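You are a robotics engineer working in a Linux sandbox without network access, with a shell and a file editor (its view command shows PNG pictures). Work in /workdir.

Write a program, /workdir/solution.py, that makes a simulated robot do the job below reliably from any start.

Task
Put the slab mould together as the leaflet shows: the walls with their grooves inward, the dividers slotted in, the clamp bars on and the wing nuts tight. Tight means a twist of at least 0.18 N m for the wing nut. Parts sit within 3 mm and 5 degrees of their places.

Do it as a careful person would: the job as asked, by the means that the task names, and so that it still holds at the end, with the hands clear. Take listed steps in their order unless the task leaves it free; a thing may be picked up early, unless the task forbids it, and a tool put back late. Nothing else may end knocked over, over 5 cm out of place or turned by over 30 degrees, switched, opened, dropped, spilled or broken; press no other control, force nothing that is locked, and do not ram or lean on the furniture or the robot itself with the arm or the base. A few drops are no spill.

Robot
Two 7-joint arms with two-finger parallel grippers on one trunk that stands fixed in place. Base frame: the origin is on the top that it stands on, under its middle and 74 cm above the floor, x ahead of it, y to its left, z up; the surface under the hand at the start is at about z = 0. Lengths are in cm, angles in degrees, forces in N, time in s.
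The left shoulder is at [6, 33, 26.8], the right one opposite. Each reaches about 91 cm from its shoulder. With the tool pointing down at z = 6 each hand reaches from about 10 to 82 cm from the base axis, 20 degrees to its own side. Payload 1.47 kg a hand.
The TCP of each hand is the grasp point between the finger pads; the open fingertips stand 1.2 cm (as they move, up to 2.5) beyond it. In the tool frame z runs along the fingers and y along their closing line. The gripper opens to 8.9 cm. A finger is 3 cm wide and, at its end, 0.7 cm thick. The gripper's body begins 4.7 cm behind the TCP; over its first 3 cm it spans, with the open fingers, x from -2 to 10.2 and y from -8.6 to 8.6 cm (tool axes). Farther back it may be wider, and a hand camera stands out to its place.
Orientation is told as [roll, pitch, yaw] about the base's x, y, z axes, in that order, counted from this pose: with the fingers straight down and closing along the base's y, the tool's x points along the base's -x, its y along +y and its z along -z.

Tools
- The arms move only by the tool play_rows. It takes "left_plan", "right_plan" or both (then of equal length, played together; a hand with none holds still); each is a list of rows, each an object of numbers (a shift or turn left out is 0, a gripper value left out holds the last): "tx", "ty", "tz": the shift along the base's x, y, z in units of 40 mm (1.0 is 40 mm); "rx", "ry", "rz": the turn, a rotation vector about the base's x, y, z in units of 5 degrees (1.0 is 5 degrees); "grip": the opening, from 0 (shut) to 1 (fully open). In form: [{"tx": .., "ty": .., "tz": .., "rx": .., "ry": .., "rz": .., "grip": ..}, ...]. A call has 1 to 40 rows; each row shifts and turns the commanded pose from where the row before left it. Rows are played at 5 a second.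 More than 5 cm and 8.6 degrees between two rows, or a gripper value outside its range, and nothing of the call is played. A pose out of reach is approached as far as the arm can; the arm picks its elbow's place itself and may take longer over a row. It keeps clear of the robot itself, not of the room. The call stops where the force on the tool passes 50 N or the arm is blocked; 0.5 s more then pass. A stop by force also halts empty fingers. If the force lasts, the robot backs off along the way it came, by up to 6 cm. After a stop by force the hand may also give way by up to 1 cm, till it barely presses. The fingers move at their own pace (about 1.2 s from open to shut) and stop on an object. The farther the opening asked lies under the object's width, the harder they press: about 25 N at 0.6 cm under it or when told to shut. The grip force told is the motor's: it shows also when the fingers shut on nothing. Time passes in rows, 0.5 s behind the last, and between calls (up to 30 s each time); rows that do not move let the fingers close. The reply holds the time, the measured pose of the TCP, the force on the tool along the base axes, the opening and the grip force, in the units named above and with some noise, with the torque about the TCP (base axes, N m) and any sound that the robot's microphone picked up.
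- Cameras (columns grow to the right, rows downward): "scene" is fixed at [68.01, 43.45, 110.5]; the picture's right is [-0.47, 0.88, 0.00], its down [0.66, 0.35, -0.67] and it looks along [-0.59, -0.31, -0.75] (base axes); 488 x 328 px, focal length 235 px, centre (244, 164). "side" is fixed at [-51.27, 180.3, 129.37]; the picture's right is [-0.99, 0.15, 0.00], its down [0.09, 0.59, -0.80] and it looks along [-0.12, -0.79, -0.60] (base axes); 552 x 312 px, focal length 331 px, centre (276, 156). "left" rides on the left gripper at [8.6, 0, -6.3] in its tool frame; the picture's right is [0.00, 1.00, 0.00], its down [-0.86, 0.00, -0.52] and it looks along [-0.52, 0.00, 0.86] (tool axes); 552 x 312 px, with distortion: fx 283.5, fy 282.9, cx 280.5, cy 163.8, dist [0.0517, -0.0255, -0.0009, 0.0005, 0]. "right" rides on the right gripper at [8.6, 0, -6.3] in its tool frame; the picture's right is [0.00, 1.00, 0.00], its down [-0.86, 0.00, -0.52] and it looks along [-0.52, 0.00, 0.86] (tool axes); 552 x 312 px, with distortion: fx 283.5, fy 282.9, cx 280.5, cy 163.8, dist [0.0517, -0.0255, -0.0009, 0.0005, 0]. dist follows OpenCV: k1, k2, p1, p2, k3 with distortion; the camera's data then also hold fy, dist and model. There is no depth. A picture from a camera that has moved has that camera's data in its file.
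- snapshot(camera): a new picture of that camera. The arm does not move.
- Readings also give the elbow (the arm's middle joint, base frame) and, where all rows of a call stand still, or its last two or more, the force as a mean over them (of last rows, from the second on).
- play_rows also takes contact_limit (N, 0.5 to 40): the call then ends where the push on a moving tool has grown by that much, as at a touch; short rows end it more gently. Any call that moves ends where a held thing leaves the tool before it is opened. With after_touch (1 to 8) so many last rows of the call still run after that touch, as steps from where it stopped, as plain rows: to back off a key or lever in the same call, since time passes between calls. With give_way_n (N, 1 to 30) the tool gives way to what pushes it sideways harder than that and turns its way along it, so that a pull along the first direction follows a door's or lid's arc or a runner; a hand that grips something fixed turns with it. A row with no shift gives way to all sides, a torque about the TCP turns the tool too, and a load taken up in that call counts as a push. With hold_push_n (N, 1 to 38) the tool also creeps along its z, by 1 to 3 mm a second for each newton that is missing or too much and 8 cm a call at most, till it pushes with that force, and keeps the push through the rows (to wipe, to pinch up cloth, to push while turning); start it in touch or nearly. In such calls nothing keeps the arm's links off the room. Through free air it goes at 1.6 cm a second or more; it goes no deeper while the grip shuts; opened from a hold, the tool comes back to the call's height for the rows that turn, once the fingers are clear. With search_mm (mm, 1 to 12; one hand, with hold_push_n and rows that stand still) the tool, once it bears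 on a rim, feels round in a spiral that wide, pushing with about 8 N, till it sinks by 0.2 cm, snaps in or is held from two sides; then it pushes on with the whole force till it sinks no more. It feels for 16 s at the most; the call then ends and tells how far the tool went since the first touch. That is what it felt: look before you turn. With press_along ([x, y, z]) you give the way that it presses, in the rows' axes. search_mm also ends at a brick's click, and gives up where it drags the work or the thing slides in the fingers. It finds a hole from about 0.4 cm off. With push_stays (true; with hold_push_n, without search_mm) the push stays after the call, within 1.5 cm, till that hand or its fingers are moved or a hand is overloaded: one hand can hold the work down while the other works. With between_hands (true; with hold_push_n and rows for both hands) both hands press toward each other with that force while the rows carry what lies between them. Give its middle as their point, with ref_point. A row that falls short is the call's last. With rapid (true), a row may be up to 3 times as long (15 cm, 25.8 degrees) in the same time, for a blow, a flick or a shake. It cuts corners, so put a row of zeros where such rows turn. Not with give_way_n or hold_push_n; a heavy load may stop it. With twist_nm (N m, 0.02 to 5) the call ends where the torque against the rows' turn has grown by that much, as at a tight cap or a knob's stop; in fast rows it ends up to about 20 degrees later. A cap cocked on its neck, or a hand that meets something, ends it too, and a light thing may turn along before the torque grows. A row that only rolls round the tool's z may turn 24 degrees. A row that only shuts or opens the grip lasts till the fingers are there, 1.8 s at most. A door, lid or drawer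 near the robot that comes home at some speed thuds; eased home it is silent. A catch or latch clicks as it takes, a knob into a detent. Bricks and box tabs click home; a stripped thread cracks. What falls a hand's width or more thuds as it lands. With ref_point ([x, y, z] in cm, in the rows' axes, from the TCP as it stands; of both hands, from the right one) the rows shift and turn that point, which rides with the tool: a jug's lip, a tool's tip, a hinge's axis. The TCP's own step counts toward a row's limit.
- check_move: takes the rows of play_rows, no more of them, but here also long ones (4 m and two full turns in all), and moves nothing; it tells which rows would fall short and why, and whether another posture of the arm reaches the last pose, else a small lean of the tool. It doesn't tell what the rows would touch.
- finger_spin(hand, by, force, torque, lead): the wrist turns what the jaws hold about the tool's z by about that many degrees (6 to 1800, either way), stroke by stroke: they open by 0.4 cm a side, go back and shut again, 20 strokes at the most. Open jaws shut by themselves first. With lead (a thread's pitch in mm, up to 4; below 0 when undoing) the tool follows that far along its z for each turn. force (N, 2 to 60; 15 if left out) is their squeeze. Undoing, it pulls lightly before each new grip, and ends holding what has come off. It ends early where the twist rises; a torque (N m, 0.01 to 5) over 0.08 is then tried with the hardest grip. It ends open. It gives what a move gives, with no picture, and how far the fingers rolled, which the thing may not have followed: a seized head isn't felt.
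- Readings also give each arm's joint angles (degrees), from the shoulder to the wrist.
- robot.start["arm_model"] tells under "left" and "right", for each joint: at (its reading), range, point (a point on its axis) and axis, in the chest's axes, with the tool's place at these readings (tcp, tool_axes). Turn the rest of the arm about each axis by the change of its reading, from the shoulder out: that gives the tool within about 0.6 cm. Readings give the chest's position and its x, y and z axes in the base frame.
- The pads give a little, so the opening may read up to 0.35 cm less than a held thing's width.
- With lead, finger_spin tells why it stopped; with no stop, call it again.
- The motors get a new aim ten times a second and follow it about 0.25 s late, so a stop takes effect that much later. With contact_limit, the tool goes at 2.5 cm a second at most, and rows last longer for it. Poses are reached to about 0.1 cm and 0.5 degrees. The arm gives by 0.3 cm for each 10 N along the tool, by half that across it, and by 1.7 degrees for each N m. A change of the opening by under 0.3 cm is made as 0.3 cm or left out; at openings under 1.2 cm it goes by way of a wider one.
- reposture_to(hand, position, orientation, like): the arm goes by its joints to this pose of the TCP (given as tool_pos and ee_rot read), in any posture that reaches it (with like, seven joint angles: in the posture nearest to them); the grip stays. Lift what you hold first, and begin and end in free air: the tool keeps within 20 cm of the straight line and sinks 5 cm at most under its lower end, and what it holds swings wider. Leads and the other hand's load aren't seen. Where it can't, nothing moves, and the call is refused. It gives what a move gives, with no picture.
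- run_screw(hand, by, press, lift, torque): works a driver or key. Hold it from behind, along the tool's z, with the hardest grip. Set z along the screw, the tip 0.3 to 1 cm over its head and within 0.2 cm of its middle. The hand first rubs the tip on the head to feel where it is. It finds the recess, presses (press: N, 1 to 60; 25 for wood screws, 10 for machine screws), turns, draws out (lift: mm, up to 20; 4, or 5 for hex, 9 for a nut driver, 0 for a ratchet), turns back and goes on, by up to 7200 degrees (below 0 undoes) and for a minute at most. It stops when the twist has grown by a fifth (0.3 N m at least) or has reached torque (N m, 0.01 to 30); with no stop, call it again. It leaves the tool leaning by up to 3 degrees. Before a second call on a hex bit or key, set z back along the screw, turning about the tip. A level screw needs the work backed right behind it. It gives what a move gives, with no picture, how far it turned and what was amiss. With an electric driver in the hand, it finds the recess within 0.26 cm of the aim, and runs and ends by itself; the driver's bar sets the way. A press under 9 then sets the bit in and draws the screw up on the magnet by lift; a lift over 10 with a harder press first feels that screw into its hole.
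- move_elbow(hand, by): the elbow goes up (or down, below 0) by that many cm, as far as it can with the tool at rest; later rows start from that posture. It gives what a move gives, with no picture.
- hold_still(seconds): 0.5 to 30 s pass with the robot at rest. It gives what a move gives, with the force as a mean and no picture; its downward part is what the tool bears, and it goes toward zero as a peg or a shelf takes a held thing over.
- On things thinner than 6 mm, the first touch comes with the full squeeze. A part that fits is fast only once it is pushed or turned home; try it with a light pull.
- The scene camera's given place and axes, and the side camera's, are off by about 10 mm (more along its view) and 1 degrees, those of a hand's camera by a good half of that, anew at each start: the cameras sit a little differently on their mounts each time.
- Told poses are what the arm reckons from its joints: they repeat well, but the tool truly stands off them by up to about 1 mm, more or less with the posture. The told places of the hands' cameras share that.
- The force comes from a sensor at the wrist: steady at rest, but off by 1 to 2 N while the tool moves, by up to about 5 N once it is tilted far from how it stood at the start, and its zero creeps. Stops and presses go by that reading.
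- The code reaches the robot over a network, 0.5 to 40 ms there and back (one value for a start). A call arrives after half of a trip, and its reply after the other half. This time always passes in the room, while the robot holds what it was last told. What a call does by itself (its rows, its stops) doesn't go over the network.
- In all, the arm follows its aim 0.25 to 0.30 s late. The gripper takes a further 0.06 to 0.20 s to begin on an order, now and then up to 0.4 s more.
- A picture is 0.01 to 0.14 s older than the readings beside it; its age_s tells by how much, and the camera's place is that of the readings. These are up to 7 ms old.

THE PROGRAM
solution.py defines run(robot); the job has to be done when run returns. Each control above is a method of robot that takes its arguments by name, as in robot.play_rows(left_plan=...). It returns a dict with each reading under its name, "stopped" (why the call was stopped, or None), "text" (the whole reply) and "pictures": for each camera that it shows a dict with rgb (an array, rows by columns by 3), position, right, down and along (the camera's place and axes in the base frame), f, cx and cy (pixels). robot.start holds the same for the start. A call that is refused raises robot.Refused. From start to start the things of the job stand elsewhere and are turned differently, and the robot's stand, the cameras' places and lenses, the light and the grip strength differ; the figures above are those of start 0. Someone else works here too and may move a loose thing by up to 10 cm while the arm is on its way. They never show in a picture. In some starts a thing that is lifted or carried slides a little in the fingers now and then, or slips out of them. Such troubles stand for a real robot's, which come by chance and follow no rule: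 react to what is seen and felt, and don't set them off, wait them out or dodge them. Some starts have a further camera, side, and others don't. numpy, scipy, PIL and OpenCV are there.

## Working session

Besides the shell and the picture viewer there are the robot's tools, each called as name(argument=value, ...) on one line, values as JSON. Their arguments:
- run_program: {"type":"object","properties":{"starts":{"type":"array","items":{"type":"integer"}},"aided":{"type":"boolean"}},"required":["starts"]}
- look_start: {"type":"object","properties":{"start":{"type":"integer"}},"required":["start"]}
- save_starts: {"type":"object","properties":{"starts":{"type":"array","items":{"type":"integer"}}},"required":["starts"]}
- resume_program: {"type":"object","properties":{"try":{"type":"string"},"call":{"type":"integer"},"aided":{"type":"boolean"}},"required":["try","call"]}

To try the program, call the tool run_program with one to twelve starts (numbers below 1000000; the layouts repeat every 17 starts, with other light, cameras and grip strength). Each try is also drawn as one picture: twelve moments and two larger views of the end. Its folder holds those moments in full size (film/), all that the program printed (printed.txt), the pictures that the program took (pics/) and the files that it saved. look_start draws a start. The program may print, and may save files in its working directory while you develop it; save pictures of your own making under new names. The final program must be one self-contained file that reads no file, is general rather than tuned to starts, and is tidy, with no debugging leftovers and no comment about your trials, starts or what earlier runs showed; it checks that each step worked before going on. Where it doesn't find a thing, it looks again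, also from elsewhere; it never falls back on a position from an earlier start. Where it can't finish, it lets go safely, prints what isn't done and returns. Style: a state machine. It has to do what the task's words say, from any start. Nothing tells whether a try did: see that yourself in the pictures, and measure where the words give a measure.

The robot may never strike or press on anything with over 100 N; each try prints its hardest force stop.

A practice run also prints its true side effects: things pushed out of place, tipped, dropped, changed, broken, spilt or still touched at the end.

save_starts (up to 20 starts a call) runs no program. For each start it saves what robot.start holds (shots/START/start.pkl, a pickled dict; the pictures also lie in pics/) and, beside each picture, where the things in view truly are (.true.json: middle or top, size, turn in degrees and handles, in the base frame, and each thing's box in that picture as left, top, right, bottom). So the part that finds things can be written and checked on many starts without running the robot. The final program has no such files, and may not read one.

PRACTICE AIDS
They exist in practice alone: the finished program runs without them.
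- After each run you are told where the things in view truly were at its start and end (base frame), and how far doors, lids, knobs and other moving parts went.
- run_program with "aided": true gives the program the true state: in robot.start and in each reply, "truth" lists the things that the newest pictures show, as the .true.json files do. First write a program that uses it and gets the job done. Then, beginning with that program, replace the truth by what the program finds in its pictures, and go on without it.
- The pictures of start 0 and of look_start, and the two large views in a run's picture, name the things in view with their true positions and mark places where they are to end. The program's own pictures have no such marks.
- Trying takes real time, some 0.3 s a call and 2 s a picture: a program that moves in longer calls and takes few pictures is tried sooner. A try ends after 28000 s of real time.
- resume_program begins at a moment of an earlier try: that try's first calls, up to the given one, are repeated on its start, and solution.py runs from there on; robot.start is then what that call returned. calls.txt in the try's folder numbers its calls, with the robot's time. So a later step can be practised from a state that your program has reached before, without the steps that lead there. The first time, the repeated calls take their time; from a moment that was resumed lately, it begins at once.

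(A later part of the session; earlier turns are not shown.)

```bash
cd /workdir && cat src/a_head.py src/b_boxes.py src/c_arm.py
```

```text
"""Assembles the slab mould: long walls, short walls, dividers, clamp bars and wing nuts.

Lengths are in cm and angles in degrees. The job runs as a state machine (class Job).
"""
import contextlib
import functools
import itertools
import math

import cv2
import numpy as np
from scipy.spatial.transform import Rotation

HANDS = ("left", "right")
X, Y, Z = np.eye(3)
TOOL_DOWN = np.diag([-1.0, 1.0, -1.0])


class Trouble(Exception):
    """A step did not work; the state machine decides how to go on."""


class Missing(Trouble):
    """A part is not where it was thought to be; it was last known near a point."""

    def __init__(self, text, kind, point):
        super().__init__(text)
        self.kind, self.point = kind, point


# ---------------------------------------------------------------- poses

def spin(vector):
    """Rotation matrix of a rotation vector in degrees."""
    return cv2.Rodrigues(np.radians(np.asarray(vector, float)))[0]


def spin_of(matrix):
    """Rotation vector in degrees of a rotation matrix."""
    return Rotation.from_matrix(matrix).as_rotvec(degrees=True)


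def wrap(angle, period=360.0):
    return (angle + period / 2) % period - period / 2


def heading(vector):
    return math.degrees(math.atan2(vector[1], vector[0]))


def direction(angle):
    return np.array([math.cos(math.radians(angle)), math.sin(math.radians(angle)), 0.0])


def unit(vector):
    return vector / np.linalg.norm(vector)


class Pose:
    """A rigid placement: position p and axes R (as columns)."""

    def __init__(self, p=(0, 0, 0), R=None):
        self.p = np.array(p, float)
        self.R = np.eye(3) if R is None else np.array(R, float)

    def __matmul__(self, other):
        return Pose(self.p + self.R @ other.p, self.R @ other.R)

    def __call__(self, points):
        return np.asarray(points, float) @ self.R.T + self.p

    def local(self, points):
        return (np.asarray(points, float) - self.p) @ self.R

    def inv(self):
        return Pose(-self.p @ self.R, self.R.T)

    def moved(self, shift):
        return Pose(self.p + shift, self.R)

    def raised(self, height):
        return self.moved(height * Z)

    def backed(self, distance):
        """This pose, drawn back along its own z."""
        return self.moved(-distance * self.R[:, 2])

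    def at_height(self, height):
        return self.raised(height - self.p[2])

    def turned(self, vector, about=None):
        """This pose turned by a rotation vector (outer axes) about a point."""
        about = self.p if about is None else np.asarray(about, float)
        turn = spin(vector)
        return Pose(about + turn @ (self.p - about), turn @ self.R)

    def gap(self, other):
        """Shift and turn (outer axes) that lead from this pose to the other."""
        return other.p - self.p, spin_of(other.R @ self.R.T)

    @property
    def yaw(self):
        return heading(self.R[:, 0])


def flat(x, y, z=0.0, yaw=0.0):
    return Pose((x, y, z), spin(yaw * Z))


def tool_axes(yaw, pitch=0.0, roll=0.0):
    return spin(yaw * Z) @ spin(pitch * Y) @ spin(roll * X) @ TOOL_DOWN


# ---------------------------------------------------------------- boxes

class Boxes:
    """A set of boxes in any orientation; they stand for all that can hide or hit something."""

    def __init__(self, centres=(), axes=(), halves=()):
        self.centres = np.reshape(centres, (-1, 3)).astype(float)
        self.axes = np.reshape(axes, (-1, 3, 3)).astype(float)
        self.halves = np.reshape(halves, (-1, 3)).astype(float)

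    @staticmethod
    def spanning(*spans):
        """Upright boxes, each given as (x0, x1, y0, y1, z0, z1)."""
        ends = np.reshape(spans, (-1, 3, 2))
        return Boxes(ends.mean(2), [np.eye(3)] * len(ends), np.abs(ends[..., 1] - ends[..., 0]) / 2)

    @staticmethod
    def rod(start, end, radius, overhang=0.0):
        along = unit(end - start)
        across = unit(np.cross(along, X if abs(along[2]) > 0.9 else Z))
        return Boxes((start + end) / 2, np.c_[along, across, np.cross(along, across)],
                     (np.linalg.norm(end - start) / 2 + overhang, radius, radius))

    @staticmethod
    def column(x, y, radius, low, high):
        """A round column, as three boxes that make a hexagon."""
        return Boxes([(x, y, (low + high) / 2)] * 3, [spin(60 * turn * Z) for turn in range(3)],
                     [(radius, 0.58 * radius, (high - low) / 2)] * 3)

    def __add__(self, other):
        return Boxes(np.r_[self.centres, other.centres], np.r_[self.axes, other.axes],
                     np.r_[self.halves, other.halves])

    def placed(self, pose):
        return Boxes(pose(self.centres), pose.R @ self.axes, self.halves)

    def grown(self, margin):
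        return Boxes(self.centres, self.axes, self.halves + margin)

    def above(self, height):
        """The boxes that reach over a height."""
        tall = self.corners()[..., 2].max(1) > height
        return Boxes(self.centres[tall], self.axes[tall], self.halves[tall])

    def corners(self):
        signs = np.array([(x, y, z) for x in (-1, 1) for y in (-1, 1) for z in (-1, 1)])
        return self.centres[:, None] + (signs * self.halves[:, None]) @ self.axes.transpose(0, 2, 1)

    def distance(self, other):
        """Lower bound of the gap between two sets (separating axes); below 0 they overlap."""
        if not len(self.centres) or not len(other.centres):
            return math.inf
        ours, theirs = np.broadcast_arrays(self.axes.transpose(0, 2, 1)[:, None],
                                           other.axes.transpose(0, 2, 1)[None])
        crossed = np.cross(ours[:, :, :, None], theirs[:, :, None]).reshape(*ours.shape[:2], 9, 3)
        lengths = np.linalg.norm(crossed, axis=3, keepdims=True)
        tests = np.concatenate([ours, theirs, np.where(lengths > 1e-3, crossed / np.maximum(lengths, 1e-3), Z)], 2)
        apart = np.abs(tests @ (other.centres[None] - self.centres[:, None])[..., None])
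        apart -= np.abs(tests @ self.axes[:, None]) @ self.halves[:, None, :, None]
        apart -= np.abs(tests @ other.axes[None]) @ other.halves[None, :, :, None]
        return float(apart.max(2).min())

    def hide(self, points, eye, slack=0.0):
        """Which points lie behind a box as seen from the eye, by more than the slack."""
        rays = points - eye
        last = 1 - slack / np.linalg.norm(rays, axis=1)
        hidden = np.zeros(len(points), bool)
        for centre, axes, half in zip(self.centres, self.axes, self.halves):
            start, way = (eye - centre) @ axes, rays @ axes + 1e-9
            low, high = (-half - start) / way, (half - start) / way
            enter, leave = np.minimum(low, high).max(1), np.maximum(low, high).min(1)
            hidden |= (enter < leave) & (enter > 0) & (enter < last)
        return hidden


def joined(sets):
    return sum(sets, Boxes())


BENCH = Boxes.spanning((-200, 200, -200, 200, -10, -0.25))

# ---------------------------------------------------------------- arms

FULL_OPEN = 8.87
CAMERA_AT = np.array([8.6, 0.0, -6.3])
CAMERA_SLANT = 31.2
CAMERA_ALONG = spin(-CAMERA_SLANT * Y) @ Z


def finger_reach(opening):
    """How far the fingertips stand beyond the TCP at this opening."""
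    return float(np.interp(opening, [0, 1.3, 2.7, 4.0, 5.0, 6.2, 7.5, 8.87],
                           [2.47, 2.53, 2.52, 2.44, 2.32, 2.09, 1.73, 1.24]))


def finger_boxes(opening):
    tip, pad, spans = finger_reach(opening), opening / 2, []
    for side in (1, -1):
        spans += [(-1.55, 1.55, side * pad, side * (pad + 0.7), tip - 5.0, tip),
                  (-1.0, 1.0, side * pad, side * (pad + 1.3), tip - 5.0, tip - 1.1),
                  (-1.7, 1.7, side * max(pad - 0.3, 0), side * (pad + 3.0), -4.7, tip - 4.3)]
    return Boxes.spanning(*spans)


def gripper_boxes(opening, body_margin=0.0):
    """The fingers, the gripper's body and the camera, in the tool's frame."""
    knuckle = 6.2 + 0.27 * opening
    return finger_boxes(opening) + Boxes.spanning(
        (-2.0, 2.0, -knuckle, knuckle, -9.5, -4.7), (-3.8, 3.8, -5.6, 5.6, -17.0, -6.0),
        (3.8, 10.2, -2.0, 2.0, -10.5, -4.7)).grown(body_margin)


class Chain:
    """Kinematics of one arm."""

    def __init__(self, model, chest):
        self.zero = np.array(model["at"], float)
        self.limits = np.array(model["range"], float)
        self.points = chest(model["point"])
        self.axes = np.array(model["axis"], float) @ chest.R.T
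        self.axes /= np.linalg.norm(self.axes, axis=1)[:, None]
        axes = Rotation.from_matrix(np.array(model["tool_axes"], float).T).as_matrix()
        self.tool = chest @ Pose(model["tcp"], axes)
        self.shoulder = self.points[0]
        self.sense = np.sign(self.axes[0, 2])

    def frames(self, joints):
        """The tool's pose, and a point and the axis of every joint."""
        R, p = np.eye(3), np.zeros(3)
        points, axes = [], []
        for point, axis, angle in zip(self.points, self.axes, joints - self.zero):
            points.append(R @ point + p)
            axes.append(R @ axis)
            R = R @ spin(axis * angle)
            p = points[-1] - R @ point
        return Pose(p, R) @ self.tool, np.array(points), np.array(axes)

    def links(self, joints):
        """Boxes around the upper arm, the forearm and the wrist."""
        tool, points, _ = self.frames(joints)
        return (Boxes.rod(points[1], points[2], 8.0, 5.0) + Boxes.rod(points[3], points[4], 7.5, 5.0)
                + Boxes.rod(points[4], points[6], 5.5, 4.5) + Boxes.rod(points[6], tool(-16 * Z), 4.2))

    def solve(self, pose, loosely=False):
        """Elbow-up joint angles for a tool pose, or None where it is out of reach."""
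        azimuth = heading(pose.p - 25 * pose.R[:, 2] - self.shoulder)
        side = pose.R[:, 1]
        roll = (heading(side) - 90 - azimuth) % 360 if abs(side[2]) < 0.7 else \
            (heading(-pose.R[:, 0]) - azimuth) % 360
        joints = np.array([self.sense * azimuth, 0, 0, 115, 0, 65, self.sense * (180 - roll)])
        free = [0, 1, 3, 4, 5, 6]
        for _ in range(40):
            tool, points, axes = self.frames(joints)
            shift, turn = tool.gap(pose)
            error = np.r_[shift, 20 * np.radians(turn)]
            if np.linalg.norm(error) < 0.02:
                joints[6] = wrap(joints[6])
                return joints if loosely or self.margin(joints) > 0 else None
            jacobian = np.c_[np.cross(axes, tool.p - points), 20 * axes].T[:, free]
            step = np.degrees(jacobian.T @ np.linalg.solve(jacobian @ jacobian.T + 0.3 * np.eye(6), error))
            joints[free] += step * min(1.0, 20 / np.abs(step).max())
        return None

    def margin(self, joints):
        """Degrees left to the nearest joint limit or to the stretched elbow."""
        return min((joints - self.limits[:, 0]).min(), (self.limits[:, 1] - joints).min(), joints[3] - 27)


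def row(shift=(0, 0, 0), turn=(0, 0, 0), opening=None):
    values = dict(zip(("tx", "ty", "tz", "rx", "ry", "rz"),
                      [float(v) / 4 for v in shift] + [float(v) / 5 for v in turn]))
    if opening is not None:
        values["grip"] = float(np.clip(opening / FULL_OPEN, 0, 1))
    return values


def rows_between(start, end, step=3.0, turn_step=7.5):
    shift, turn = start.gap(end)
    count = max(1, math.ceil(max(np.linalg.norm(shift) / step, np.linalg.norm(turn) / turn_step)))
    return [row(shift / count, turn / count)] * count


class Link:
    """The robot and its newest readings."""

    def __init__(self, robot):
        self.robot = robot
        self.reading = dict(robot.start)

    def call(self, name, **arguments):
        try:
            reply = getattr(self.robot, name)(**arguments)
        except self.robot.Refused as refusal:
            raise Trouble(f"{name} was refused: {refusal}") from None
        self.reading.update(reply)
        return reply


class Arm:
    """Moves of one hand."""

    def __init__(self, link, hand):
        self.link, self.hand = link, hand
        start = link.robot.start
        chest = Pose(start["chest position"], Rotation.from_matrix(np.array(start["chest axes"]).T).as_matrix())
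        self.chain = Chain(start["arm_model"][hand], chest)
        self.pedestal = Boxes.column(*self.chain.shoulder[:2], 6.4, 0, 1.5) + \
            Boxes.column(*self.chain.shoulder[:2], 5.0, 0, 15) + Boxes.column(*self.chain.shoulder[:2], 7.5, 15, 33)
        self.held, self.held_width = None, 0.0
        self.eye = Eye()

    def read(self, name):
        return np.array(self.link.reading[f"{self.hand}_{name}"], float)

    @property
    def pose(self):
        turn = Rotation.from_euler("xyz", self.read("ee_rot"), degrees=True).as_matrix()
        return Pose(self.read("tool_pos"), turn @ TOOL_DOWN)

    @property
    def opening(self):
        return float(self.read("gripper_width"))

    @property
    def hand_boxes(self):
        """The gripper and what it holds, in the tool's frame."""
        return gripper_boxes(self.opening) + (self.held.boxes if self.held else Boxes())

    @property
    def boxes(self):
        """The whole arm as it stands now."""
        return self.pedestal + self.chain.links(self.read("joint angles")) + self.hand_boxes.placed(self.pose)

    def check_hold(self, stopped=None):
        if self.held and (self.opening < self.held_width / 2 or "left the tool" in (stopped or "")):
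            kind, self.held = self.held.kind, None
            raise Missing(f"the {kind.name} slipped out of the {self.hand} hand", kind, self.pose.p)

    def play(self, rows, **options):
        """Plays rows; returns why they were stopped, or None."""
        for first in range(0, len(rows), 40):
            stopped = self.link.call("play_rows", **{f"{self.hand}_plan": rows[first:first + 40]}, **options)["stopped"]
            self.check_hold(stopped)
            if stopped:
                return stopped
        return None

    def arrive(self, rows, goal):
        stopped = self.play(rows + [row()])
        shift, turn = self.pose.gap(goal)
        if stopped or np.linalg.norm(shift) > 0.6 or np.linalg.norm(turn) > 2:
            raise Trouble(f"the {self.hand} hand did not arrive: {stopped or 'it fell short'}")

    def line(self, goal, step=3.0):
        """A straight move through free air."""
        self.follow([goal], step)

    def follow(self, path, step=3.0):
        """Moves through a list of poses in free air."""
        legs = zip([self.pose] + path, path)
        self.arrive([each for start, end in legs for each in rows_between(start, end, step)], path[-1])

    def straighten(self):
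        """Brings the elbow back over the arm where it has wandered off sideways."""
        plain = self.chain.solve(self.pose)
        if plain is not None:
            elbows = [self.chain.frames(joints)[1][2:4] for joints in (plain, self.read("joint angles"))]
            if np.linalg.norm(elbows[0] - elbows[1], axis=1).max() > 4:
                self.reposture(self.pose)

    def reposture(self, goal):
        """Goes to a pose by the joints, into the elbow-up posture."""
        joints = self.chain.solve(goal)
        if joints is None:
            raise Trouble(f"a pose is out of the {self.hand} hand's reach")
        angles = Rotation.from_matrix(goal.R @ TOOL_DOWN).as_euler("xyz", degrees=True)
        self.link.call("reposture_to", hand=self.hand, position=goal.p.tolist(),
                       orientation=angles.tolist(), like=joints.tolist())
        self.check_hold()

    def set_opening(self, opening):
        self.held = None
        self.play([row(opening=opening), row(), row()])
        return self.opening

    def shut(self):
        """Shuts the fingers; returns the width of what they hold."""
        self.play([row(opening=0)] + [row()] * 3)
        return self.opening

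    def release(self, opening):
        """Opens the fingers and draws them back."""
        self.set_opening(opening)
        self.line(self.pose.backed(7))

    def take(self, thing):
        """Notes a thing as held; the pads have centred it and turned it square to them."""
        pose = self.pose.inv() @ thing.pose
        side = max(np.r_[pose.R.T, -pose.R.T], key=lambda axis: axis[1])
        pose = pose.turned(np.degrees(np.cross(side, Y)), about=2 * Z)
        self.held = Thing(thing.kind, pose.moved(-pose(thing.kind.middle)[1] * Y))
        self.held_width = self.opening

    @property
    def load(self):
        """The held part where it is in the room."""
        return Thing(self.held.kind, self.pose @ self.held.pose)

    def wrench(self):
        """Force and torque on the tool at rest."""
        self.play([row()] * 3)
        return self.read("contact_force"), self.read("wrist_torque")

    def twist(self):
        """The torque about the vertical on the tool at rest, as a mean."""
        return np.mean([self.play([row()]) or self.read("wrist_torque")[2] for _ in range(4)])

    def roll(self, angle, step, **options):
        """Turns the tool about the vertical; tells whether it was stopped."""
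        count = max(1, math.ceil(abs(angle) / step))
        return self.play([row(turn=angle / count * Z)] * count + [row()], **options) is not None

    def feel(self, shift, limit=3.0, step=0.15):
        """Moves until the tool touches something; tells whether it did."""
        shift = np.asarray(shift, float)
        count = max(1, math.ceil(np.linalg.norm(shift) / step))
        return self.play([row(shift / count)] * count, contact_limit=limit) is not None

    def settle(self, goal, reach=0.03, turn=0.09, tilt=0.13):
        """Brings the tool very near a pose.

        The arm comes to rest up to half a control step from its aim, and differently after each
        little excursion; so it makes excursions until the reading is good.
        """
        stages = ((lambda s, t: np.linalg.norm(t[:2]) < tilt, np.zeros(3), goal.R @ [0.9, 0.9, 0]),
                  (lambda s, t: abs(t[2]) < turn, np.zeros(3), 1.3 * Z),
                  (lambda s, t: np.linalg.norm(s[:2]) < reach and abs(s[2]) < 0.08, 0.5 * Z, np.zeros(3)))
        for stage, (good, away, twist) in enumerate(stages):
            for attempt in range(14):
                shift, angles = self.pose.gap(goal)
                if good(shift, angles):
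                    break
                gain = 1.0 if attempt == 0 else 0.45
                angles = angles * ([1, 1, 1], [0, 0, 1], [0, 0, 0])[stage]
                lift = away if stage else 0.3 * Z
                self.play([row(lift + gain * shift, twist + gain * angles), row(-lift, -twist), row()])


def looking_at(point, distance, yaw, slant):
    """The tool pose from which the hand camera looks at a point, so many degrees off the vertical."""
    R = tool_axes(yaw, CAMERA_SLANT - slant)
    return Pose(np.asarray(point, float) - R @ (CAMERA_AT + distance * CAMERA_ALONG), R)
```

```bash
cd /workdir && cat src/d_parts.py src/e_camera.py
```

```text
# ---------------------------------------------------------------- the parts

PLATE_TOP = 2.0
FLOOR_TOP = 2.6
RIM = 7.0
STUD_TOP = 9.4
THREAD_TOP = 8.8
THREAD_PITCH = 0.1
STUDS = [(x, y) for x in (9.0, -9.0) for y in (11.0, -11.0)]
HOLDER_TOP = 0.8
GROOVE_DEPTH = 0.4
CELL = 2.87

# Mixes of red, green and blue in which a top face is brighter than what lies beside it.
WHITE_TINT = np.array([0.0, 0.3, 1.0])
WOOD_TINT = np.array([1.0, 0.0, -0.6])
BLUE_TINT = np.array([-1.2, 1.0, 0.7])
RED_TINT = np.array([1.0, -1.0, 0.0])


def sides_of(corners):
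    return zip(corners, corners[1:] + corners[:1])


def rectangle(x0, x1, y0, y1):
    return [(x0, y0), (x1, y0), (x1, y1), (x0, y1)]


class Outline:
    """Points along the edges of faces that are level in a frame.

    Each face is (corners anticlockwise, z, depth of its flank, tint, radius of its edges).
    The gaps are points at which a groove or a slot breaks the faces.
    """

    def __init__(self, faces, frame=Pose(), gaps=()):
        samples = []
        for corners, z, *looks in faces:
            for start, end in sides_of(corners):
                start, end = frame(np.r_[start, z]), frame(np.r_[end, z])
                length, along = np.linalg.norm(end - start), unit(end - start)
                count = max(1, round(length / (0.06 if length < 1.5 else 0.15 if length < 3 else 0.25)))
                for at in (np.arange(count) + 0.5) * length / count:
                    samples.append((start + at * along, along, min(at, length - at), *looks))
        self.points, self.along, self.inset, self.depth, self.tint, self.radius = map(np.array, zip(*samples))
        self.normal = frame.R[:, 2]
        self.gaps = frame(np.reshape(gaps, (-1, 3)))
        self.outward = np.cross(self.along, self.normal)

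    def seen_from(self, eye):
        """Where the rounded edges show to an eye."""
        rays = eye - self.points
        angle = np.minimum(np.arctan2(rays @ self.normal, -(rays * self.outward).sum(1)), 1.15)[:, None]
        return self.points - self.radius[:, None] * ((1 - np.sin(angle)) * self.outward
                                                     + (1 - np.cos(angle)) * self.normal)


def prism(loops, thickness, tint, frame, gaps=(), radius=0.07):
    """Outlines of the four long sides of a flat shape, whose loops lie in a frame's middle plane."""
    half, outlines = max(y for _, y in loops[0]), []
    for _ in range(2):
        outlines.append(Outline([(loop, thickness / 2, thickness, tint, radius) for loop in loops], frame,
                                [(x, y, thickness / 2) for x, y in gaps]))
        runs = [rectangle(end[0], start[0], -thickness / 2, thickness / 2)
                for start, end in sides_of(loops[0]) if start[1] == end[1] == half]
        outlines.append(Outline([(run, half, 2 * half, tint, radius) for run in runs], frame @ Pose(R=spin(-90 * X)),
                                [(x, share * thickness, half) for x, y in gaps if y > 0 for share in (-0.2, 0.2)]))
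        loops = [[(x, -y) for x, y in loop[::-1]] for loop in loops]
        gaps = [(x, -y) for x, y in gaps]
        frame = frame @ Pose(R=spin(180 * X))
    return outlines


def notched(length, width, thickness, notches, depth, tint, frame):
    """Outlines of a block with notches, given as (place, width), in its +y side."""
    top = width / 2
    corners = [(-length / 2, top), (-length / 2, -top), (length / 2, -top), (length / 2, top)]
    for place, gap in sorted(notches, reverse=True):
        high, low = place + gap / 2, place - gap / 2
        corners += [(high, top), (high, top - depth), (low, top - depth), (low, top)]
    gaps = [(place, top - share * depth) for place, _ in notches for share in (0.4, 0.6)]
    return prism([corners], thickness, tint, frame, gaps)


class Kind:
    """The shape of a part: x along its length, z up, the origin in the middle of its foot."""

    def __init__(self, name, size, outlines, half_turns=(), boxes=None, grooves=()):
        self.name, self.outlines, self.grooves = name, outlines, grooves
        self.size = np.array(size, float)
        self.length, self.width, self.height = size
        self.middle = self.height / 2 * Z
        self.boxes = boxes or Boxes(self.middle, np.eye(3), self.size / 2)
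        self.symmetries = [Pose()] + [Pose().turned(180 * axis, self.middle) for axis in half_turns]


def wall(name, length, grooves):
    """A wall whose grooves face its +y."""
    outlines = notched(length, 1.2, 5.0, grooves, GROOVE_DEPTH, WOOD_TINT, Pose(2.5 * Z))
    return Kind(name, (length, 1.2, 5.0), outlines, [Y],
                grooves=[(place, 0.6 - GROOVE_DEPTH, 0) for place, _ in grooves])


def divider(name, length, slots, slots_face):
    frame = Pose(2.2 * Z, spin(90 * slots_face * X))
    outlines = notched(length, 4.4, 0.4, [(place, 0.52) for place in slots], 2.2, BLUE_TINT, frame)
    return Kind(name, (length, 0.4, 4.4), outlines, [Z])


def clamp_bar():
    holes = [[(x + 0.33 * math.cos(a), -0.33 * math.sin(a)) for a in np.arange(12) * math.pi / 6] for x in (-11, 11)]
    shape = rectangle(-12.2, 12.2, -1.1, 1.1)
    return Kind("clamp bar", (24.4, 2.2, 1.2), prism([shape] + holes, 1.2, RED_TINT, Pose(0.6 * Z)), [X, Y, Z])


def wing_nut():
    boxes = Boxes.spanning((-0.8, 0.8, -0.75, 0.75, 0, 1.1), (-1.77, 1.77, -0.18, 0.18, 0.5, 2.1))
    return Kind("wing nut", (3.54, 0.37, 2.1), [], [Z], boxes)


def nut_pieces():
    """Corners of a wing nut's hub and of its two wings."""
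    wing = [(0.75, 0.3), (1.2, 0.3), (1.72, 0.62), (1.76, 1.85), (1.5, 2.1), (1.0, 2.1), (0.85, 1.9), (0.6, 1.1)]
    hub = [radius * direction(angle) + z * Z for radius, z in ((0.87, 0), (0.6, 1.1)) for angle in range(0, 360, 45)]
    return np.array([hub] + [[(side * x, y, z) for x, z in wing for y in (0.16, -0.16)] for side in (1, -1)])


def mould_base():
    ledges = [(-7.475, 7.475, y - 0.38, y + 0.38) for y in (-9.845, 9.845)]
    ledges += [(x - 0.44, x + 0.44, y - 0.98, y + 0.98) for x in (-11.315, 11.315) for y in (-8.8, 8.8)]
    levels = [((-12.165, 12.165, -12.36, 12.36), 0.0, PLATE_TOP, WOOD_TINT, 0.15),
              ((-8.345, 8.345, -8.145, 8.145), PLATE_TOP, FLOOR_TOP, WHITE_TINT, 0.07)]
    levels += [(ledge, PLATE_TOP, PLATE_TOP + 0.8, WOOD_TINT, 0.07) for ledge in ledges]
    spans = [span + (low, high) for span, low, high, _, _ in levels]
    spans += [(x - 0.3, x + 0.3, y - 0.3, y + 0.3, PLATE_TOP, STUD_TOP) for x, y in STUDS]
    faces = [(rectangle(*span), high, high - low, tint, radius) for span, low, high, tint, radius in levels]
    return Kind("base", (24.4, 24.8, PLATE_TOP), [Outline(faces)], [Z], Boxes.spanning(*spans))


BASE = mould_base()
LONG_WALL = wall("long wall", 21.6, [(-9.0, 1.32), (-CELL, 0.52), (CELL, 0.52), (9.0, 1.32)])
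SHORT_WALL = wall("short wall", 17.08, [(0.0, 0.52)])
TWO_SLOT = divider("two-slot divider", 17.48, [-CELL, CELL], 1)
ONE_SLOT = divider("one-slot divider", 17.08, [0.0], -1)
BAR = clamp_bar()
NUT = wing_nut()
NUT_PIECES = nut_pieces()


class Thing:
    """A part, where it is, and the views in which it was found there."""

    def __init__(self, kind, pose):
        self.kind, self.pose = kind, pose
        self.views = []

    def relabel(self, axes=np.diag(Z)):
        """Of the poses that look the same, takes the one nearest to given axes, or else the most upright one."""
        poses = [self.pose @ symmetry for symmetry in self.kind.symmetries]
        self.pose = max(poses, key=lambda pose: round((pose.R * axes).sum(), 3))

    @property
    def stance(self):
        """The level frame in the part's middle."""
        return flat(*self.middle, self.pose.yaw)

    @property
    def boxes(self):
        return self.kind.boxes.placed(self.pose)

    @property
    def middle(self):
        return self.pose(self.kind.middle)

    @property
    def outline(self):
        """The outline of the side that faces up."""
        return max(self.kind.outlines, key=lambda outline: self.pose.R[2] @ outline.normal)


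# ---------------------------------------------------------------- pictures

class Eye:
    """What has been learnt about a hand's camera: how it sits on its mount, and its colour cast."""

    def __init__(self):
        self.error = np.zeros(6)
        self.balance = np.ones(3, np.float32)

    @property
    def correction(self):
        return Pose(self.error[:3], spin(self.error[3:]))


class View:
    """One picture of a hand's camera, with the robot's parts that stood in its way."""

    def __init__(self, picture, eye, robot_boxes):
        self.rgb = np.asarray(picture["rgb"], np.uint8)
        self.eye, self.robot_boxes = eye, robot_boxes
        axes = np.c_[picture["right"], picture["down"], picture["along"]]
        self.told = Pose(picture["position"], Rotation.from_matrix(axes).as_matrix())
        self.focal = np.array([picture["f"], picture.get("fy", picture["f"])], float)
        self.centre = np.array([picture["cx"], picture["cy"]], float) - 0.5
        self.lens = np.array(picture.get("dist", np.zeros(5)), float)
        self.size = np.array(self.rgb.shape[1::-1])

    @property
    def pose(self):
        return self.told @ self.eye.correction

    def colours(self, blur=0.7):
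        return cv2.GaussianBlur(self.rgb * self.eye.balance, (0, 0), blur)

    def project(self, points):
        """Pixels of points; those behind the camera or far off its axis land outside the picture."""
        local = self.pose.local(points)
        x, y = np.moveaxis(local[..., :2] / np.maximum(local[..., 2:], 1e-3), -1, 0)
        k1, k2, p1, p2, k3 = self.lens
        r2 = np.minimum(x * x + y * y, 2.0)
        gain = 1 + r2 * (k1 + r2 * (k2 + r2 * k3))
        bent = np.stack([x * gain + 2 * p1 * x * y + p2 * (r2 + 2 * x * x),
                         y * gain + 2 * p2 * x * y + p1 * (r2 + 2 * y * y)], -1)
        return np.where((r2 < 2.0)[..., None], bent * self.focal + self.centre, -1000.0)

    def within(self, pixels, border=2.0):
        return ((pixels > border) & (pixels < self.size - 1 - border)).all(-1)

    def free_mask(self, others=Boxes()):
        """1 where neither the robot nor one of the other boxes is in the picture."""
        mask = np.pad(np.ones(self.size[::-1] - 4, np.float32), 2)
        for corners in self.pose.local((self.robot_boxes + others).corners()):
            front, back = corners[corners[:, 2] > 0.5], corners[corners[:, 2] <= 0.5]
            if len(front):
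                cuts = [a + (b - a) * (a[2] - 0.5) / (a[2] - b[2]) for a in front for b in back]
                points = np.vstack([front] + cuts)
                pixels = points[:, :2] / points[:, 2:] * self.focal * 1.015 + self.centre
                cv2.fillConvexPoly(mask, cv2.convexHull(pixels.round().astype(np.int32)), 0.0)
        return mask


def sample(image, pixels, how=cv2.INTER_LINEAR):
    """Values of an image at pixels given as a table (rows, columns, 2)."""
    return cv2.remap(image, pixels.astype(np.float32), None, how)


# ---------------------------------------------------------------- fitting edges

GLARE = 0.17  # pixels by which a bright face seems larger than it is


class Match:
    """The edges in a view that lie nearest to a thing's outline."""

    def __init__(self, view, colours, thing, blockers, reach):
        outline, camera = thing.outline, view.pose
        edges = outline.seen_from(thing.pose.local(camera.p))
        points = thing.pose(edges)
        at = view.project(points)
        along = view.project(thing.pose(edges + 0.05 * outline.along)) - at
        scale = np.linalg.norm(along, axis=1) / 0.05 + 1e-9
        along /= 0.05 * scale[:, None]
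        normal = along[:, ::-1] * [-1, 1]
        outward = view.project(thing.pose(edges + 0.05 * outline.outward)) - at
        normal *= np.sign((normal * outward).sum(1))[:, None]
        foot = view.project(thing.pose(edges - outline.depth[:, None] * outline.normal))
        flank = ((foot - at) * normal).sum(1)
        usable = view.within(at, reach + 3) & ((flank < 0.3) | (flank > 4) | (scale > 15))
        usable &= (outline.inset * scale > 2) | (outline.inset > 0.08) & (scale > 12) & (outline.inset * scale > 1.2)
        keep = np.flatnonzero(usable)
        blockers = blockers + view.robot_boxes + thing.boxes.grown(-0.03)
        keep = keep[~blockers.hide(thing.pose(outline.points[keep]), camera.p)]
        self.index, self.points = keep, points[keep]
        self.crosswise = np.abs(outline.along[keep, 0]) < 0.7
        self.offset, self.strength = self._search(colours, at[keep], normal[keep], along[keep],
                                                  outline.tint[keep], reach)
        local, normal = camera.local(self.points), normal[keep]
        pull = np.c_[normal, -(normal * local[:, :2]).sum(1) / local[:, 2]] * view.focal[0] / local[:, 2:]
        self.pull = pull @ camera.R.T

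    @staticmethod
    def _search(colours, at, normal, along, tint, reach):
        """Offset in pixels and strength of the best step across each point."""
        if not len(at):
            return np.zeros(0), np.zeros(0)
        offsets = np.arange(-round(2 * reach) - 2, round(2 * reach) + 3) / 2
        line = at[:, None] + offsets[:, None] * normal[:, None]
        profile = sum(sample(colours, line + side * along[:, None], cv2.INTER_CUBIC) for side in (-1, 0, 1)) / 3
        step = profile[:, :-2] - profile[:, 2:]
        size = np.linalg.norm(step, axis=2) * ((step * tint[:, None]).sum(2) > 0)
        before, peak, after = size[:, :-2], size[:, 1:-1], size[:, 2:]
        offsets = offsets[2:-2]
        merit = peak * ((peak >= before) & (peak > after) & (before > 0) & (after > 0))
        best = np.arange(len(at)), np.argmax(merit * np.exp(-(offsets / reach) ** 2), 1)
        bend = np.minimum(before[best] - 2 * peak[best] + after[best], -1e-6)
        between = np.clip(0.25 * (before[best] - after[best]) / bend, -0.5, 0.5)
        return offsets[best[1]] + between - GLARE, merit[best]

    @property
    def hits(self):
        return (np.abs(self.offset) < 0.8) & (self.strength > 3)

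    def rates(self, centre, axes):
        """How the outline's pixels move with a shift (cm) and a turn (degrees) in these axes."""
        return np.c_[self.pull @ axes, np.radians(np.cross(self.points - centre, self.pull)) @ axes]


class Group:
    """Things that a fit moves as one, and how far they may be off: 3 shifts and 3 turns in given axes."""

    def __init__(self, things, doubt, frame=None):
        self.things, self.doubt = list(things), np.maximum(np.array(doubt, float), 1e-4)
        self.frame = frame or self.things[0].pose
        self.total = np.zeros(6)
        self.seen, self.hits = np.zeros((2, 2))
        self.spread = self.doubt

    def move(self, step):
        motion = self.frame @ Pose(step[:3], spin(step[3:])) @ self.frame.inv()
        for thing in self.things:
            thing.pose = motion @ thing.pose
        self.total += step

    @property
    def quality(self):
        """Share of the outline in sight that was found in its place."""
        return self.hits.sum() / max(self.seen.sum(), 20)

    @property
    def ends_quality(self):
        """The same for the edges that run across, which alone tell the place lengthwise."""
        return (self.hits[1] + 1) / (self.seen[1] + 2)

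    @property
    def found(self):
        return self.quality > 0.5 and self.ends_quality > 0.3


RESTING = (1.0, 1.0, 0.0, 0.0, 0.0, 4.0)
MOUNT_DOUBT = np.array([0.6, 0.6, 1.2, 0.7, 0.7, 0.7])
COARSE, FINE = (7, 5, 3, 2, 1.5), (3, 2, 1.5)


def fit(views, groups, scenery=(), eyes=(), reaches=COARSE):
    """Moves the groups, and corrects the eyes, till the outlines lie on the edges in the views."""
    pictures = [view.colours() for view in views]
    moving = [thing for group in groups for thing in group.things]
    everything = moving + [thing for thing in scenery if thing not in moving]
    doubt = np.concatenate([group.doubt for group in groups] + [MOUNT_DOUBT] * len(eyes))
    for reach in reaches:
        tables, offsets, weights = [], [], []
        for place, group in enumerate(groups):
            group.seen, group.hits = np.zeros((2, 2))
            for thing in (thing for thing in group.things if thing.kind.outlines):
                blockers = joined(other.boxes for other in everything if other is not thing).grown(0.15)
                for view, colours in zip(views, pictures):
                    match = Match(view, colours, thing, blockers, reach)
                    table = np.zeros((len(match.points), len(doubt)))
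                    table[:, 6 * place:6 * place + 6] = match.rates(group.frame.p, group.frame.R)
                    if view.eye in eyes:
                        first = 6 * (len(groups) + eyes.index(view.eye))
                        table[:, first:first + 6] = -match.rates(view.pose.p, view.pose.R)
                    tables.append(table)
                    offsets.append(match.offset)
                    weights.append(np.clip((match.strength - 2) / 8, 0, 1) / 0.5 ** 2)
                    group.seen += np.bincount(match.crosswise, minlength=2)
                    group.hits += np.bincount(match.crosswise, match.hits, 2)
        table, offset, weight = np.vstack(tables), np.concatenate(offsets), np.concatenate(weights)
        total = np.concatenate([group.total for group in groups] + [eye.error for eye in eyes])
        step = np.zeros(len(doubt))
        for scale in np.geomspace(reach, reach / 5, 5):
            trust = weight / (1 + ((offset - table @ step) / scale) ** 2)
            normal = table.T @ (table * trust[:, None]) + np.diag(doubt ** -2)
            step = np.linalg.solve(normal, table.T @ (trust * offset) - total / doubt ** 2)
        spread = np.sqrt(np.diag(np.linalg.inv(normal))).reshape(-1, 6)
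        for group, own, own_spread in zip(groups, step.reshape(-1, 6), spread):
            group.move(own)
            group.spread = own_spread
        for eye, own in zip(eyes, step.reshape(-1, 6)[len(groups):]):
            eye.error = eye.error + own
```

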